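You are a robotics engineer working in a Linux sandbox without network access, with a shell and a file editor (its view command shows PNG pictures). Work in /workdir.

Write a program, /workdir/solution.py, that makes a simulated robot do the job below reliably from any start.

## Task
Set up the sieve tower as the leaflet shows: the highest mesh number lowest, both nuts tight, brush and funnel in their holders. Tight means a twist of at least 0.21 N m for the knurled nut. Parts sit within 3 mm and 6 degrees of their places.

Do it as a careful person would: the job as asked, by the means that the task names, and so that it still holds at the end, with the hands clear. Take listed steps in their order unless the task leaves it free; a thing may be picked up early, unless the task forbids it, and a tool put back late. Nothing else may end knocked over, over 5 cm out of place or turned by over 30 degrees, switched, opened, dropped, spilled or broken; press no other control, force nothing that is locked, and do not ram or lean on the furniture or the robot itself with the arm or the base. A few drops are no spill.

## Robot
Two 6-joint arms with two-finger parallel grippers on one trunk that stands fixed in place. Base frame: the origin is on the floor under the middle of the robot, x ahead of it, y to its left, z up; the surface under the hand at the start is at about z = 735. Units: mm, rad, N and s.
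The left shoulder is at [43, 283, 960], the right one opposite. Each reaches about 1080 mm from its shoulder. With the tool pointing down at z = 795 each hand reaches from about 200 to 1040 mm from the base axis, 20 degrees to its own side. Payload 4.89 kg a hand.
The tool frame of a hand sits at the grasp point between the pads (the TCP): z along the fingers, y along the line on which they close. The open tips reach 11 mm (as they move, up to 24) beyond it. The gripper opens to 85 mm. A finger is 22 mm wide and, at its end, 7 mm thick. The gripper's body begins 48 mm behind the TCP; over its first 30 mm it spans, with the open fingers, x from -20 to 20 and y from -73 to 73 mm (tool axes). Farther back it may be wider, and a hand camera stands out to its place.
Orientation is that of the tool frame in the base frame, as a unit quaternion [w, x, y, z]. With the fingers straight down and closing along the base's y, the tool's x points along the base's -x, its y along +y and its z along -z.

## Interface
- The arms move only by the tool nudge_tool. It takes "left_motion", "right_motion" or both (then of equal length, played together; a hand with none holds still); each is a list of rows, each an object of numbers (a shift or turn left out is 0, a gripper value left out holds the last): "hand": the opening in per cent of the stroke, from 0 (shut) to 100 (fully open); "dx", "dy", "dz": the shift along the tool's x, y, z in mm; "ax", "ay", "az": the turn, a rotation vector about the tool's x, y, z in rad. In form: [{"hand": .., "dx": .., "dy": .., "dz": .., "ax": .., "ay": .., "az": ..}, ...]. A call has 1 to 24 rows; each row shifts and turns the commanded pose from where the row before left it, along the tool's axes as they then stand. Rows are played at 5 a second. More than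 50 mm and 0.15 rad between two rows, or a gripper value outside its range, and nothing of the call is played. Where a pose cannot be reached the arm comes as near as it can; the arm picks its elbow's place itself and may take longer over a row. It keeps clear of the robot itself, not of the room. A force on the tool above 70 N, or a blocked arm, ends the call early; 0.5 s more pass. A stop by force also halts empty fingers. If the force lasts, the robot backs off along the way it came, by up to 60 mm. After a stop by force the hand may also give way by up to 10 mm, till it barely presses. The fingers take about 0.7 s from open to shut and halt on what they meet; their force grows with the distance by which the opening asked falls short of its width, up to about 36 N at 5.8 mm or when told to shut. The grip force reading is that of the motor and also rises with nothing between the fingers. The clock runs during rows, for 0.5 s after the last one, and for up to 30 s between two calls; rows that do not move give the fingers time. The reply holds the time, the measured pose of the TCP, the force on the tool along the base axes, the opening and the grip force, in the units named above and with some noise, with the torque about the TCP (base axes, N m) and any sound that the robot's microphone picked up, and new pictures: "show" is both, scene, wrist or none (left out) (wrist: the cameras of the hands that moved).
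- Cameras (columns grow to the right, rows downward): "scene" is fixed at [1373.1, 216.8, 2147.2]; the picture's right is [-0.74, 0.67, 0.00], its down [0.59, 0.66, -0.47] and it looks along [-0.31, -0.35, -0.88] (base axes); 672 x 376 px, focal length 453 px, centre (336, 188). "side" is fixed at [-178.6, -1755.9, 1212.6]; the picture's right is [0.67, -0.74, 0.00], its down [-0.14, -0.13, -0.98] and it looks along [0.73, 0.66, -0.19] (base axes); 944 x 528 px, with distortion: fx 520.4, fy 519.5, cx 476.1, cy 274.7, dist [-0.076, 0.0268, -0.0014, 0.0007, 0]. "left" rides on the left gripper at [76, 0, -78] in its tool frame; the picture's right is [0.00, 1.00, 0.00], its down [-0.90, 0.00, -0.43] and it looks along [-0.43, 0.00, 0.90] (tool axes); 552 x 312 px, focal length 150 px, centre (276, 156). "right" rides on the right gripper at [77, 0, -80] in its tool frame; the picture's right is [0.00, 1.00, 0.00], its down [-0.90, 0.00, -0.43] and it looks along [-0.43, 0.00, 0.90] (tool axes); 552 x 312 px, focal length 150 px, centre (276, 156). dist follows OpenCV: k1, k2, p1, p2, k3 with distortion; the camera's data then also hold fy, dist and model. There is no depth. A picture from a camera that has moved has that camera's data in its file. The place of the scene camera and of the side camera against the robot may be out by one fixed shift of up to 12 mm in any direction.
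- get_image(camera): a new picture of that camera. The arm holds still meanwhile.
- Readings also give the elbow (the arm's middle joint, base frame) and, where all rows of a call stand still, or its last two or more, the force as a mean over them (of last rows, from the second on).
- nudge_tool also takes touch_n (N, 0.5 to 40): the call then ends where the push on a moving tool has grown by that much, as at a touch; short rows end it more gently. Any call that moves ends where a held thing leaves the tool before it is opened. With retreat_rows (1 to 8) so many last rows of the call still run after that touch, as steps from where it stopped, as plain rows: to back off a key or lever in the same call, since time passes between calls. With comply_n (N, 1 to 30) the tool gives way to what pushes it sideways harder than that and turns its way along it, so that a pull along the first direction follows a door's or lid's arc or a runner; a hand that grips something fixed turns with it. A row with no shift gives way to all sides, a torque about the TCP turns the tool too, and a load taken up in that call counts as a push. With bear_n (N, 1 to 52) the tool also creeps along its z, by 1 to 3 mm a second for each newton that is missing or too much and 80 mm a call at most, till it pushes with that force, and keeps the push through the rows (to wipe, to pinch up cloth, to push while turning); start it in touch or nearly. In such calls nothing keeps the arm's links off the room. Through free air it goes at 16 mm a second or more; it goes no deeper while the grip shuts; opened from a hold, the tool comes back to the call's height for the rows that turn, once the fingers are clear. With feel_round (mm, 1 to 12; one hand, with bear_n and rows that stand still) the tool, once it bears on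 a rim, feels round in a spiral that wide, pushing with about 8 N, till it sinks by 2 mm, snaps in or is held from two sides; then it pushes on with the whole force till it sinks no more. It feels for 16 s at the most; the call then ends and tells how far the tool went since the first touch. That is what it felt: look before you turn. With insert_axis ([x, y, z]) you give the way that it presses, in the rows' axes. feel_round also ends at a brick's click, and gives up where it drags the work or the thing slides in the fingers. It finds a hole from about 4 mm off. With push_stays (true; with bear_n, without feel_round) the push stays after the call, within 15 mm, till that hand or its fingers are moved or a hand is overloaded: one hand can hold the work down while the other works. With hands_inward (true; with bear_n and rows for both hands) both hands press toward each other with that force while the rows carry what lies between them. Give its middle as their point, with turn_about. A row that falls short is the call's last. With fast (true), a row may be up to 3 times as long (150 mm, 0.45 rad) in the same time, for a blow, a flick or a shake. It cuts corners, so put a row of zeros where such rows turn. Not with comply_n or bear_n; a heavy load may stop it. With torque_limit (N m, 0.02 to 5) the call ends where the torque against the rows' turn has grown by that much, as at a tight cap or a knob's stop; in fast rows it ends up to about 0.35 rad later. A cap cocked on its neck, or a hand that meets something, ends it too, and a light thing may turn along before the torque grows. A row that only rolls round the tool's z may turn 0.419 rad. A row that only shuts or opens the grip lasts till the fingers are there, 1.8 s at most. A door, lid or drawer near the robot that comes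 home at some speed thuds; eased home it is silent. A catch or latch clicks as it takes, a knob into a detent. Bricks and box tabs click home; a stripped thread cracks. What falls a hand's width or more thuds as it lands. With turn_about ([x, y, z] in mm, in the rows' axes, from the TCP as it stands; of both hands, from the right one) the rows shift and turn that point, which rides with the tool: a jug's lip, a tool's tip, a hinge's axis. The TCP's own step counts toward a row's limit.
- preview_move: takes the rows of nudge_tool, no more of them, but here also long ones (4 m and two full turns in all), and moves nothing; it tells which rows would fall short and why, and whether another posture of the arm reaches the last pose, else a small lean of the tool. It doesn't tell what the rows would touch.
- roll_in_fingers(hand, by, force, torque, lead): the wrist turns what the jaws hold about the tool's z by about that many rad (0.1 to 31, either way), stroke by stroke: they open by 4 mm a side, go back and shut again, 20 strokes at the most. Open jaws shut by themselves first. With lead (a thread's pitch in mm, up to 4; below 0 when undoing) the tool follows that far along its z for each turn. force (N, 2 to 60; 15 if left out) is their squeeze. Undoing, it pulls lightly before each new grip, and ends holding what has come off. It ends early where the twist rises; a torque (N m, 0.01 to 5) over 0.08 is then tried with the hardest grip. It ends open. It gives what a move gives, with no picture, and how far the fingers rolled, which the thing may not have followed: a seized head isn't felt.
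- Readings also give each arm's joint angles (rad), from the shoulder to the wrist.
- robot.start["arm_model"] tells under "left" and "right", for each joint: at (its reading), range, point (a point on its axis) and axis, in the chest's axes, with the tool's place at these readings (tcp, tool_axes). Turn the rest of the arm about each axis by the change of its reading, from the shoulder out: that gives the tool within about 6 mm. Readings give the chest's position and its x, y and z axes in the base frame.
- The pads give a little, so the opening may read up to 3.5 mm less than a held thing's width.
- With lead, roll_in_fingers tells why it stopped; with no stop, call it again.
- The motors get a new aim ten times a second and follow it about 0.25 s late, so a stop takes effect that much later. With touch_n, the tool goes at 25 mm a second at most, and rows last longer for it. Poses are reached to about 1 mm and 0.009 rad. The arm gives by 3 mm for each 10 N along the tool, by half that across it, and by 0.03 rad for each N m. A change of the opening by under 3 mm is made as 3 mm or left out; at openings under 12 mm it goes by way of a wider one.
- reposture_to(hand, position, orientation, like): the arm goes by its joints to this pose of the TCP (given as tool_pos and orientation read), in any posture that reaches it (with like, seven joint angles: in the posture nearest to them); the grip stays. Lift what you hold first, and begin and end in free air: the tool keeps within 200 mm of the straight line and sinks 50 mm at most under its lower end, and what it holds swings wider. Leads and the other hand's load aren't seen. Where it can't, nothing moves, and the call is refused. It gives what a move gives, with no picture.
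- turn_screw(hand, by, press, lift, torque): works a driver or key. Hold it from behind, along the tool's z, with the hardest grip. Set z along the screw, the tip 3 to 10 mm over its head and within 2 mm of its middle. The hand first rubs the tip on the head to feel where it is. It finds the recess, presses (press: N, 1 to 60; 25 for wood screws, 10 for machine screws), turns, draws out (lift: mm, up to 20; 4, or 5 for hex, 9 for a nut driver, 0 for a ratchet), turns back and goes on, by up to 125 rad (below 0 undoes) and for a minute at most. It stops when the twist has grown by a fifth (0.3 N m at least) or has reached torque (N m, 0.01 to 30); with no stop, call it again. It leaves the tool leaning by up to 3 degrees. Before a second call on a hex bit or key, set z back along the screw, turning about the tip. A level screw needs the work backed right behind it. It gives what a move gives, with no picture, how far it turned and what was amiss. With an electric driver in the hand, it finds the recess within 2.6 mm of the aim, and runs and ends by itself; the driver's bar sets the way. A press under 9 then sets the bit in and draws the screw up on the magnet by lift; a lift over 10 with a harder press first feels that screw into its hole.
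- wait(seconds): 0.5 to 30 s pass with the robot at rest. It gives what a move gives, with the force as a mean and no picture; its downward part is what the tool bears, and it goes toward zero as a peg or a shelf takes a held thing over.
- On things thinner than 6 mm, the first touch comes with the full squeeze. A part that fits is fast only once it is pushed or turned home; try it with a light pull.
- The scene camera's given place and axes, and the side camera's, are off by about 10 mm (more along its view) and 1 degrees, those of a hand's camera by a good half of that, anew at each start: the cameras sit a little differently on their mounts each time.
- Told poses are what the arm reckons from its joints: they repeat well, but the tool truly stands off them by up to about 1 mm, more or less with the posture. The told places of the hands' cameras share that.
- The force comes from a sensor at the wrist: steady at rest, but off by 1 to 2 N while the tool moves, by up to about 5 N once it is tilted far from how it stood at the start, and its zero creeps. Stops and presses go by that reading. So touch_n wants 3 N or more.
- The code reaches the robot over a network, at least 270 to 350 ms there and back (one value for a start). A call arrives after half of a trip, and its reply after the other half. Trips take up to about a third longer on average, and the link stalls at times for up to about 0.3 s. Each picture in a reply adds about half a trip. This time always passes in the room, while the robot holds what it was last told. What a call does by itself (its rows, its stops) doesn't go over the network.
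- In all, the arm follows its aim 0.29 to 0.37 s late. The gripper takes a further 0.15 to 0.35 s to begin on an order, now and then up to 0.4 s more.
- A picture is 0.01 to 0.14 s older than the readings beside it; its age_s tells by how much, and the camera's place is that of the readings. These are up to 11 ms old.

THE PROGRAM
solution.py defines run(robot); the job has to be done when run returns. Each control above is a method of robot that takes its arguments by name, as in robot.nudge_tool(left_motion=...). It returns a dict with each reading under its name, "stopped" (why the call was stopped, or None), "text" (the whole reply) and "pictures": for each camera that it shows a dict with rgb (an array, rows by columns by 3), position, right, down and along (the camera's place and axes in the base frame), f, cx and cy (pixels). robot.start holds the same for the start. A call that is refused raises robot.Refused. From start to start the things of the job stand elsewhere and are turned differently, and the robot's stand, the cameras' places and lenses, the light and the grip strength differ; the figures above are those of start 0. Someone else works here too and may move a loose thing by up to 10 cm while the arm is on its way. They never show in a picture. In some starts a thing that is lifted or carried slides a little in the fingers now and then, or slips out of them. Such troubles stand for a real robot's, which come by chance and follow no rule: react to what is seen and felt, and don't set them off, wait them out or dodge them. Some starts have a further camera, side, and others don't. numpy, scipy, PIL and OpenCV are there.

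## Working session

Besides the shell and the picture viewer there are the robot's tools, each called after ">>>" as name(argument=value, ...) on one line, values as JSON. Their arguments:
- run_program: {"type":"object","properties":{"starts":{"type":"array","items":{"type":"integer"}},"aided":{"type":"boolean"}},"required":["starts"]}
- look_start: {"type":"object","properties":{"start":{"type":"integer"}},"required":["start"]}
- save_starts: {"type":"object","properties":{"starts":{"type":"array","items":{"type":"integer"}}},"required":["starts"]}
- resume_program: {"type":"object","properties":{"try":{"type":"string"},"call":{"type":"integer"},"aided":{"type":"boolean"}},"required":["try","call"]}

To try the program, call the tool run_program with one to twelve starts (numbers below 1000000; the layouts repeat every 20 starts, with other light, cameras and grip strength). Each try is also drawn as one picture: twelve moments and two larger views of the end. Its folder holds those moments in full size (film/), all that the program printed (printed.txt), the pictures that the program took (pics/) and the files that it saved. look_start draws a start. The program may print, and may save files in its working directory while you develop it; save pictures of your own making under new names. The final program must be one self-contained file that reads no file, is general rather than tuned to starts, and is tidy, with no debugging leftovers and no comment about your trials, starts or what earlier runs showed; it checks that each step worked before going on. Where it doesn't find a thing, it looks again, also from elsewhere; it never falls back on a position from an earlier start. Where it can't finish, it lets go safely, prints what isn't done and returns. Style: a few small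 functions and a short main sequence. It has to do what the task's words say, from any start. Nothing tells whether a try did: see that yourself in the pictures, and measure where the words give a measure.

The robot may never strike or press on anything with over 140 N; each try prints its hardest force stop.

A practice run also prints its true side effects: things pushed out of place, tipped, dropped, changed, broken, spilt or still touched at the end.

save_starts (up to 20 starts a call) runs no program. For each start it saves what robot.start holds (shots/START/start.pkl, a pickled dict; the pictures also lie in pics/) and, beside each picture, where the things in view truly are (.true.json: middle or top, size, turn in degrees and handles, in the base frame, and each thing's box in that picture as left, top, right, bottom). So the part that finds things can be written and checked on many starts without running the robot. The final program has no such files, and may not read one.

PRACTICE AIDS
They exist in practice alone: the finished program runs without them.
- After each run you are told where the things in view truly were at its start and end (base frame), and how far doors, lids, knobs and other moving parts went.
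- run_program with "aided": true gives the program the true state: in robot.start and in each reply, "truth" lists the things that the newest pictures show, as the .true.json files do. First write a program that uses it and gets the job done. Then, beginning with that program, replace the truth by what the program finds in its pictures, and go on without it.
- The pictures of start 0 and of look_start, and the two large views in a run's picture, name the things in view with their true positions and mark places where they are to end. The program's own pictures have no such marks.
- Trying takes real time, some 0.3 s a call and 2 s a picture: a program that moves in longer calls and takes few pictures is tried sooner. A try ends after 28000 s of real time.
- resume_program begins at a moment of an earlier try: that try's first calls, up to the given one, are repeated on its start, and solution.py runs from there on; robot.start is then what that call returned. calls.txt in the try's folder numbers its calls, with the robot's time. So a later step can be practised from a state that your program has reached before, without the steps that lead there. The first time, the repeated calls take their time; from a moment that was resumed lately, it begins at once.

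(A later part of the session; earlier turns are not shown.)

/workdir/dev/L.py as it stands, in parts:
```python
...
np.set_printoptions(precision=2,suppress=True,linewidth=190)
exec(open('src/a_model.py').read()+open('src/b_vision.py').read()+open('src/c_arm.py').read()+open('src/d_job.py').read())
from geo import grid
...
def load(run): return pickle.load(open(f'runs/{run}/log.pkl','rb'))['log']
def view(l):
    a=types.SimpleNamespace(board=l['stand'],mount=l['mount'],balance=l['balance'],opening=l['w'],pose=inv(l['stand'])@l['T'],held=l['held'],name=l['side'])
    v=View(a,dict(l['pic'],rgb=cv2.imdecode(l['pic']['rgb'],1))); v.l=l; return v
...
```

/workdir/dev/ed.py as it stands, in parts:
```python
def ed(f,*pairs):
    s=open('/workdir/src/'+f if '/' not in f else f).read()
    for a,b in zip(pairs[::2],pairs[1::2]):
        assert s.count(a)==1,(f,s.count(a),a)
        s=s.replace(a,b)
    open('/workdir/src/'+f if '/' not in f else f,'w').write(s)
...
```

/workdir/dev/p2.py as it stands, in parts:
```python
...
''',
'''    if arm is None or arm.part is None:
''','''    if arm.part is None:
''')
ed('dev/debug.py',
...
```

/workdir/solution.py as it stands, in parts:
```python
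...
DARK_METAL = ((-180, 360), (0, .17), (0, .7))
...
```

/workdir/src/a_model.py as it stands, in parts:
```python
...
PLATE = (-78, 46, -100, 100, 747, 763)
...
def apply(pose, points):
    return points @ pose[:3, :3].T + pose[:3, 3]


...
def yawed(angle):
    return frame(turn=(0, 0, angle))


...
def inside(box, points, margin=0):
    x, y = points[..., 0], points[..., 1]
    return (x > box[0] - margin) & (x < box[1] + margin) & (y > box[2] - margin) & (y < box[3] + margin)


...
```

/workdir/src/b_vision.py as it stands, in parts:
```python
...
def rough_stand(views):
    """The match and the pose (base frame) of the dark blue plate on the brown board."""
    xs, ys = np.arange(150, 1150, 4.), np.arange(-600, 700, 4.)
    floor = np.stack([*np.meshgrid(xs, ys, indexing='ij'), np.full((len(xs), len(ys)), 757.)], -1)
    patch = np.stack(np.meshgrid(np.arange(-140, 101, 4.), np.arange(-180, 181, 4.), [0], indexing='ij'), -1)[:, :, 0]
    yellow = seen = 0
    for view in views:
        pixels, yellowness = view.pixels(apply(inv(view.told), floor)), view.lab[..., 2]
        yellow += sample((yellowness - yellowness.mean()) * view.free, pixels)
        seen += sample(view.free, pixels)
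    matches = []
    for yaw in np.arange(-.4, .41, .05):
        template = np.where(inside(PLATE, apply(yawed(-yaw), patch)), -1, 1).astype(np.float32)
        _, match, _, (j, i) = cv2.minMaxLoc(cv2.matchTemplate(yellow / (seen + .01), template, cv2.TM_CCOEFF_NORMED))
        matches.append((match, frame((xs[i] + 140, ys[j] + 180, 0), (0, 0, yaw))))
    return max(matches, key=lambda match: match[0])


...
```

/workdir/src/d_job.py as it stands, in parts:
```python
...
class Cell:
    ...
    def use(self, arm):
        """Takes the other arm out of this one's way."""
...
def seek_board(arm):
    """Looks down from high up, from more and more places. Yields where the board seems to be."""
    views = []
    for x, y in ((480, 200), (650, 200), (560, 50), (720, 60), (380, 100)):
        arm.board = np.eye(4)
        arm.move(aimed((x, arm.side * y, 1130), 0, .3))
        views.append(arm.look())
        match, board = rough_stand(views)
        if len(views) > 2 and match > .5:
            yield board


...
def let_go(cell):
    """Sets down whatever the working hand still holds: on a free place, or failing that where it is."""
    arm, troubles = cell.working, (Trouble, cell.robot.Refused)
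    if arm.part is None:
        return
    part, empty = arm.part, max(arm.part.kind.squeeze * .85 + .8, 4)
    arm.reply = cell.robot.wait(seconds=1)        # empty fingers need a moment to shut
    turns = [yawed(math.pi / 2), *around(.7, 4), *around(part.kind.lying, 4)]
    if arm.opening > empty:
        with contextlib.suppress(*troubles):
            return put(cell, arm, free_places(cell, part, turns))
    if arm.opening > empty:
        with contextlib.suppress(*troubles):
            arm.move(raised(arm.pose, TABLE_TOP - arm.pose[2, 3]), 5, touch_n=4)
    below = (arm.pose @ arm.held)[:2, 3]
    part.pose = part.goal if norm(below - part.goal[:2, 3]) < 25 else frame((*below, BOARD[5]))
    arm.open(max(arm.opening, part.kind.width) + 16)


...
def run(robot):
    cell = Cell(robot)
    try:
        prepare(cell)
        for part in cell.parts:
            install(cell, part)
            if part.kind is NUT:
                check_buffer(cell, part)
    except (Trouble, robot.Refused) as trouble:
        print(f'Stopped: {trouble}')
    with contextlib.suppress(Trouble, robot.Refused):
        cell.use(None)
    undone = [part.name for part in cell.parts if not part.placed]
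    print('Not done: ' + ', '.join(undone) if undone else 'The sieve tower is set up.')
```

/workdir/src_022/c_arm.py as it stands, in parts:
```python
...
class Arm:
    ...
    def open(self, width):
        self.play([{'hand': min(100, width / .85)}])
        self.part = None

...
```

>>> run_program(starts=[91,87,93])

```text
start 91: the program ran to its end; ended at 24 s after 14 calls; force stops 0; side effects: none; picture: runs/023_start91/film.png
truly, at the start (base frame, mm): catch pan middle [652.0, 118.0, 759.0], turned 143.0 degrees; purple sieve middle [680.0, 434.0, 757.0], turned 78.0 degrees; blue sieve middle [872.0, 300.0, 757.0], turned -110.0 degrees; teal sieve middle [654.0, 306.0, 757.0], turned -152.0 degrees; green sieve middle [774.0, 332.0, 757.0], turned 34.0 degrees; yellow sieve middle [870.0, 435.0, 757.0], turned 44.0 degrees; orange sieve middle [726.0, 219.0, 757.0], turned -10.0 degrees; red sieve middle [671.0, -25.0, 757.0], turned 24.0 degrees; sieve lid middle [680.0, -112.0, 758.0], turned -90.0 degrees; clamp bar middle [717.0, -349.0, 752.0], turned 77.0 degrees; rubber buffer middle [814.0, -314.0, 753.0], turned 63.0 degrees; rubber buffer middle [890.0, -267.0, 753.0], turned 142.0 degrees; sieve brush middle [830.0, -257.0, 795.0], turned -90.0 degrees; powder funnel middle [903.0, -102.0, 780.0], turned -90.0 degrees; knurled nut middle [917.0, -216.0, 753.0], turned 76.0 degrees; knurled nut middle [617.0, -260.0, 749.0], turned -29.0 degrees
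truly, at the end (base frame, mm): catch pan middle [652.0, 118.0, 759.0], turned 143.0 degrees; purple sieve middle [680.0, 434.0, 757.0], turned 78.0 degrees; blue sieve middle [872.0, 300.0, 757.0], turned -110.0 degrees; teal sieve middle [654.0, 306.0, 757.0], turned -152.0 degrees; green sieve middle [774.0, 332.0, 757.0], turned 34.0 degrees; yellow sieve middle [870.0, 435.0, 757.0], turned 44.0 degrees; orange sieve middle [726.0, 219.0, 757.0], turned -10.0 degrees; red sieve middle [671.0, -25.0, 757.0], turned 24.0 degrees; sieve lid middle [680.0, -112.0, 758.0], turned -90.0 degrees; clamp bar middle [717.0, -349.0, 752.0], turned 77.0 degrees; rubber buffer middle [814.0, -314.0, 753.0], turned 63.0 degrees; rubber buffer middle [890.0, -267.0, 753.0], turned 142.0 degrees; sieve brush middle [830.0, -257.0, 795.0], turned -90.0 degrees; powder funnel middle [903.0, -102.0, 780.0], turned -90.0 degrees; knurled nut middle [917.0, -216.0, 753.0], turned 76.0 degrees; knurled nut middle [617.0, -260.0, 749.0], turned -29.0 degrees
 1 1.00 [1034. -124.    0.]; 2 0.75 [830.  44.   0.]; 3 0.88 [834.  48.   0.]; 4 0.89 [834.  48.   0.]; 5 0.89 [834.  48.   0.];
Stopped: over
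Not done: catch pan, sieve 325, sieve 200, sieve 150, sieve 100, sieve 80, sieve 60, sieve 40, lid, clamp bar, right buffer, left buffer, right nut, left nut, funnel, brush

start 87: the program ran to its end; ended at 23 s after 14 calls; force stops 0; side effects: none; picture: runs/023_start87/film.png
truly, at the start (base frame, mm): catch pan middle [296.0, 266.0, 759.0], turned 47.0 degrees; purple sieve middle [426.0, 350.0, 757.0], turned -76.0 degrees; blue sieve middle [327.0, 493.0, 757.0], turned -12.0 degrees; teal sieve middle [520.0, 451.0, 757.0], turned 99.0 degrees; green sieve middle [426.0, 442.0, 757.0], turned -76.0 degrees; yellow sieve middle [301.0, 378.0, 757.0], turned -131.0 degrees; orange sieve middle [522.0, 258.0, 757.0], turned -85.0 degrees; red sieve middle [426.0, 258.0, 757.0], turned -76.0 degrees; sieve lid middle [282.0, 149.0, 758.0], turned -51.0 degrees; clamp bar middle [454.0, -91.0, 752.0], turned 24.0 degrees; rubber buffer middle [419.0, -286.0, 753.0], turned -64.0 degrees; rubber buffer middle [467.0, -248.0, 753.0], turned -54.0 degrees; sieve brush middle [480.0, -207.0, 795.0], turned -90.0 degrees; powder funnel middle [281.0, 60.0, 780.0], turned 123.0 degrees; knurled nut middle [323.0, -271.0, 753.0], turned 24.0 degrees; knurled nut middle [260.0, -208.0, 748.0], turned 96.0 degrees
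truly, at the end (base frame, mm): catch pan middle [296.0, 266.0, 759.0], turned 47.0 degrees; purple sieve middle [426.0, 350.0, 757.0], turned -76.0 degrees; blue sieve middle [327.0, 493.0, 757.0], turned -12.0 degrees; teal sieve middle [520.0, 451.0, 757.0], turned 99.0 degrees; green sieve middle [426.0, 442.0, 757.0], turned -76.0 degrees; yellow sieve middle [301.0, 378.0, 757.0], turned -131.0 degrees; orange sieve middle [522.0, 258.0, 757.0], turned -85.0 degrees; red sieve middle [426.0, 258.0, 757.0], turned -76.0 degrees; sieve lid middle [282.0, 149.0, 758.0], turned -51.0 degrees; clamp bar middle [454.0, -91.0, 752.0], turned 24.0 degrees; rubber buffer middle [419.0, -286.0, 753.0], turned -64.0 degrees; rubber buffer middle [467.0, -248.0, 753.0], turned -54.0 degrees; sieve brush middle [480.0, -207.0, 795.0], turned -90.0 degrees; powder funnel middle [281.0, 60.0, 780.0], turned 123.0 degrees; knurled nut middle [323.0, -271.0, 753.0], turned 24.0 degrees; knurled nut middle [260.0, -208.0, 748.0], turned 96.0 degrees
 1 1.00 [ 986. -244.    0.]; 2 0.85 [478.  96.   0.]; 3 0.85 [478. 100.   0.]; 4 0.85 [478. 100.   0.]; 5 0.86 [478. 100.   0.];
Stopped: over
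Not done: catch pan, sieve 325, sieve 200, sieve 150, sieve 100, sieve 80, sieve 60, sieve 40, lid, clamp bar, right buffer, left buffer, right nut, left nut, funnel, brush

start 93: the program ran to its end; ended at 25 s after 14 calls; force stops 0; side effects: none; picture: runs/023_start93/film.png
truly, at the start (base frame, mm): catch pan middle [377.0, 237.0, 759.0], turned -94.0 degrees; purple sieve middle [617.0, 446.0, 757.0], turned 153.0 degrees; blue sieve middle [508.0, 339.0, 757.0], turned -89.0 degrees; teal sieve middle [355.0, 333.0, 757.0], turned 75.0 degrees; green sieve middle [520.0, 481.0, 757.0], turned 31.0 degrees; yellow sieve middle [377.0, 505.0, 755.0], turned -170.0 degrees; orange sieve middle [600.0, 253.0, 757.0], turned 134.0 degrees; red sieve middle [453.0, 264.0, 757.0], turned -177.0 degrees; sieve lid middle [472.0, -55.0, 758.0], turned 167.0 degrees; clamp bar middle [581.0, -195.0, 752.0], turned 89.0 degrees; rubber buffer middle [485.0, -224.0, 753.0], turned 168.0 degrees; rubber buffer middle [313.0, -147.0, 745.0], turned -89.0 degrees; sieve brush middle [530.0, -207.0, 795.0], turned -90.0 degrees; powder funnel middle [603.0, -52.0, 780.0], turned -90.0 degrees; knurled nut middle [454.0, -297.0, 753.0], turned -118.0 degrees; knurled nut middle [328.0, -272.0, 753.0], turned 140.0 degrees
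truly, at the end (base frame, mm): catch pan middle [377.0, 237.0, 759.0], turned -94.0 degrees; purple sieve middle [617.0, 446.0, 757.0], turned 153.0 degrees; blue sieve middle [508.0, 339.0, 757.0], turned -89.0 degrees; teal sieve middle [355.0, 333.0, 757.0], turned 75.0 degrees; green sieve middle [520.0, 481.0, 757.0], turned 31.0 degrees; yellow sieve middle [377.0, 505.0, 755.0], turned -170.0 degrees; orange sieve middle [600.0, 253.0, 757.0], turned 134.0 degrees; red sieve middle [453.0, 264.0, 757.0], turned -177.0 degrees; sieve lid middle [472.0, -55.0, 758.0], turned 167.0 degrees; clamp bar middle [581.0, -195.0, 752.0], turned 89.0 degrees; rubber buffer middle [485.0, -224.0, 753.0], turned 168.0 degrees; rubber buffer middle [313.0, -147.0, 745.0], turned -89.0 degrees; sieve brush middle [530.0, -207.0, 795.0], turned -90.0 degrees; powder funnel middle [603.0, -52.0, 780.0], turned -90.0 degrees; knurled nut middle [454.0, -297.0, 753.0], turned -118.0 degrees; knurled nut middle [328.0, -272.0, 753.0], turned 140.0 degrees
 1 0.80 [526.  88.   0.]; 2 0.85 [526.  88.   0.]; 3 0.85 [526.  88.   0.]; 4 0.85 [526.  88.   0.]; 5 0.86 [526.  88.   0.];
Stopped: over
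Not done: catch pan, sieve 325, sieve 200, sieve 150, sieve 100, sieve 80, sieve 60, sieve 40, lid, clamp bar, right buffer, left buffer, right nut, left nut, funnel, brush
```

```bash
cd /workdir; export OMP_NUM_THREADS=1; python3 - <<'E'
import sys; sys.path.insert(0,'dev')
from ed import *
ed('b_vision.py','''    matches = []
    for yaw in np.arange(-.4, .41, .05):
        template = np.where(inside(PLATE, apply(yawed(-yaw), patch)), -1, 1).astype(np.float32)
        _, match, _, (j, i) = cv2.minMaxLoc(cv2.matchTemplate(yellow / (seen + .01), template, cv2.TM_CCOEFF_NORMED))
''','''    in_sight = cv2.matchTemplate(np.minimum(seen, 1), np.ones(patch.shape[:2], np.float32), cv2.TM_CCORR)
    matches = []
    for yaw in np.arange(-.4, .41, .05):
        template = np.where(inside(PLATE, apply(yawed(-yaw), patch)), -1, 1).astype(np.float32)
        scores = cv2.matchTemplate(yellow / (seen + .01), template, cv2.TM_CCOEFF_NORMED)
        _, match, _, (j, i) = cv2.minMaxLoc(scores * in_sight / template.size)
''')
E
cat > dev/t26.py <<'E'
exec(open('dev/L.py').read())
import glob
for r in ('023_start91','023_start87','023_start93'):
    V=[view(l) for l in load(r)]
    print(r,[('%.2f'%m,p[:2,3]) for m,p in (rough_stand(V[:n]) for n in range(1,6))])
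for f in sorted(glob.glob('runs/0[12][028]*/log.pkl'))[-30:]:
    log=load(f.split('/')[1]); m,p=rough_stand([view(log[0])]); m2,p2=rough_stand([view(log[0]),view(log[1])]); t=log[min(10,len(log)-1)]['stand'][:2,3]
    print(f[5:16],'%.2f'%m,p[:2,3]-t,'%.2f'%m2,p2[:2,3]-t,end=' | ')
E
python3 dev/t26.py
```

```text
023_start91 [('0.55', array([522., -56.])), ('0.61', array([830.,  48.])), ('0.87', array([830.,  48.])), ('0.89', array([834.,  48.])), ('0.89', array([834.,  48.]))]
023_start87 [('0.82', array([478.,  96.])), ('0.85', array([478.,  96.])), ('0.85', array([478., 100.])), ('0.85', array([478., 100.])), ('0.86', array([478., 100.]))]
023_start93 [('0.77', array([526.,  88.])), ('0.85', array([526.,  88.])), ('0.85', array([526.,  88.])), ('0.85', array([526.,  88.])), ('0.86', array([526.,  88.]))]
018_start33 0.75 [ 0.04 -6.75] 0.80 [ 4.04 -6.75] | 018_start34 0.80 [  3.58 -10.44] 0.87 [ 3.58 -6.44] | 018_start35 0.79 [-0.18 -0.88] 0.87 [ 3.82 -0.88] | 018_start36 0.81 [-3.3  11.11] 0.86 [-3.3  11.11] | 018_start37 0.79 [ 0.18 -7.5 ] 0.85 [ 0.18 -7.5 ] | 018_start38 0.74 [-9.07 -0.12] 0.87 [-9.07 -4.12] | 020_start40 0.45 [-423.58   72.46] 0.84 [-7.58 -3.54] | 020_start42 0.87 [-1.38  4.9 ] 0.88 [-1.38  4.9 ] | 020_start44 0.79 [-4.47 15.03] 0.85 [-4.47 15.03] | 020_start45 0.77 [3.38 0.01] 0.84 [3.38 0.01] | 020_start46 0.76 [-0.34  3.67] 0.81 [3.66 3.67] | 020_start47 0.83 [ 1.91 -1.25] 0.84 [ 1.91 -1.25] | 020_start48 0.72 [6.73 2.92] 0.83 [6.73 2.92] | 020_start52 0.54 [-405.2    83.68] 0.82 [-1.2  -0.32] | 020_start53 0.79 [-4.75  2.36] 0.83 [-4.75  2.36] | 020_start57 0.77 [ 8.61 -9.29] 0.83 [12.61 -5.29] | 020_start58 0.77 [-2.68  3.65] 0.88 [-2.68  3.65] | 020_start59 0.61 [-3.45 -2.78] 0.86 [-3.45 -6.78] | 022_start81 0.47 [-424.78   67.83] 0.85 [-8.78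 -8.17] | 022_start83 0.73 [5.69 3.13] 0.79 [1.69 3.13] | 022_start87 0.82 [ 2.92 -2.51] 0.83 [2.92 1.49] | 022_start89 0.61 [ 4.65 -0.79] 0.86 [ 4.65 -4.79] | 022_start90 0.71 [-6.4  -0.24] 0.86 [-2.4  -0.24] | 022_start91 0.55 [0. 0.] 0.65 [304. 104.] | 022_start93 0.77 [ 0.29 -9.07] 0.82 [ 0.29 -9.07] | 022_start94 0.81 [ 2.51 -4.23] 0.87 [ 2.51 -4.23] | 022_start95 0.79 [12.36  6.94] 0.87 [12.36  6.94] | 022_start96 0.82 [-2.97 -4.23] 0.88 [-2.97 -4.23] | 022_start97 0.78 [0.75 0.73] 0.84 [0.75 0.73] | 022_start98 0.74 [-12.46  -4.07] 0.87 [-12.46  -4.07] | 
```

```bash
cd /workdir; grep -h roll runs/022_start9[345]/dbg.txt | cut -c1-330 | head -12; tail -5 runs/022_start93/calls.txt | cut -c1-200; ls runs/022_start93/pics | head -5
```

```text
   roll [525.8, 27.9, 966.0] ['clock: 1946.3', 'fingers rolled: 17.802', 'strokes: 7']
   roll [526.1, 27.8, 963.1] ['clock: 2009.2', 'fingers rolled: 15.708', 'strokes: 6']
   roll [526.2, 27.9, 962.9] ['clock: 2046.1', 'fingers rolled: 4.643', 'strokes: 4', 'stopped: the twist at the wrist rose to the torque asked for']
   roll [525.6, 167.9, 964.8] ['clock: 2250.9', 'fingers rolled: 18.5', 'strokes: 7']
   roll [526.2, 168.1, 963.1] ['clock: 2315.0', 'fingers rolled: 15.708', 'strokes: 6']
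   roll [526.1, 167.8, 963.1] ['clock: 2350.4', 'fingers rolled: 3.526', 'strokes: 4', 'stopped: the twist at the wrist rose to the torque asked for']
   roll [526.1, -22.0, 965.8] ['clock: 1735.9', 'fingers rolled: 17.802', 'strokes: 7']
   roll [526.4, -22.5, 963.1] ['clock: 1800.0', 'fingers rolled: 15.708', 'strokes: 6']
   roll [526.0, -22.5, 963.2] ['clock: 1845.1', 'fingers rolled: 4.398', 'strokes: 5', 'stopped: the twist at the wrist rose to the torque asked for']
   roll [526.7, 118.5, 963.9] ['clock: 2112.8', 'fingers rolled: 18.675', 'strokes: 7']
   roll [526.4, 118.4, 962.2] ['clock: 2179.3', 'fingers rolled: 15.708', 'strokes: 6']
   roll [526.9, 118.4, 962.0] ['clock: 2215.5', 'fingers rolled: 3.491', 'strokes: 4', 'stopped: the twist at the wrist rose to the torque asked for']
1107 2570.2 s nudge_tool
1108 2571.7 s nudge_tool
1109 2573.8 s nudge_tool
1110 2576.2 s nudge_tool
1111 2578.4 s nudge_tool
000_left.json
000_left.png
000_right.json
000_right.png
000_scene.json
```

```bash
cd /workdir; export OMP_NUM_THREADS=1; python3 - <<'E'
import sys; sys.path.insert(0,'dev')
from ed import *
ed('d_job.py','if len(views) > 2 and match > .5:','if len(views) > 2 and match > .65:',
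'''    if arm.part is None:
        return
    part, empty''','''    if arm is None or arm.part is None:
        return
    part, empty''',
'''    with contextlib.suppress(Trouble, robot.Refused):
        cell.use(None)
''','''    with contextlib.suppress(Trouble, robot.Refused):
        let_go(cell)
        cell.use(None)
''')
E
dev/build.sh final; awk 'length>120' solution.py; python3 - <<'E'
import ast,re
s=open('/workdir/solution.py').read(); t=ast.parse(s)
names=[n.name for n in ast.walk(t) if isinstance(n,(ast.FunctionDef,ast.ClassDef))]+[x.id for n in t.body if isinstance(n,ast.Assign) for tg in n.targets for x in ast.walk(tg) if isinstance(x,ast.Name)]+[a.asname or a.name for n in t.body if isinstance(n,(ast.Import,ast.ImportFrom)) for a in n.names]
print('unused',[n for n in names if len(re.findall(r'\b'+n+r'\b',s))<2], len(s.split('\n')))
E
cp runs/018_start37/log.pkl /tmp/l37.pkl; python3 - <<'E'
# smoke log with two more find-stand pictures
import pickle,os
d=pickle.load(open('/workdir/runs/018_start37/log.pkl','rb')); d['log']=[d['log'][0],d['log'][1]]+d['log'][:40]
os.makedirs('/workdir/runs/smoke_start37',exist_ok=True); pickle.dump(d,open('/workdir/runs/smoke_start37/log.pkl','wb'))
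E
time python3 dev/smoke.py smoke_start37 35
```

```text
unused [] 1249
reached picture 35
real	1m40.121s
user	1m39.804s
sys	0m2.826s
```

```bash
cd /workdir; rm -rf src_024; cp -r src src_024; cp solution.py final_024.py
```

```text
(no output)
```

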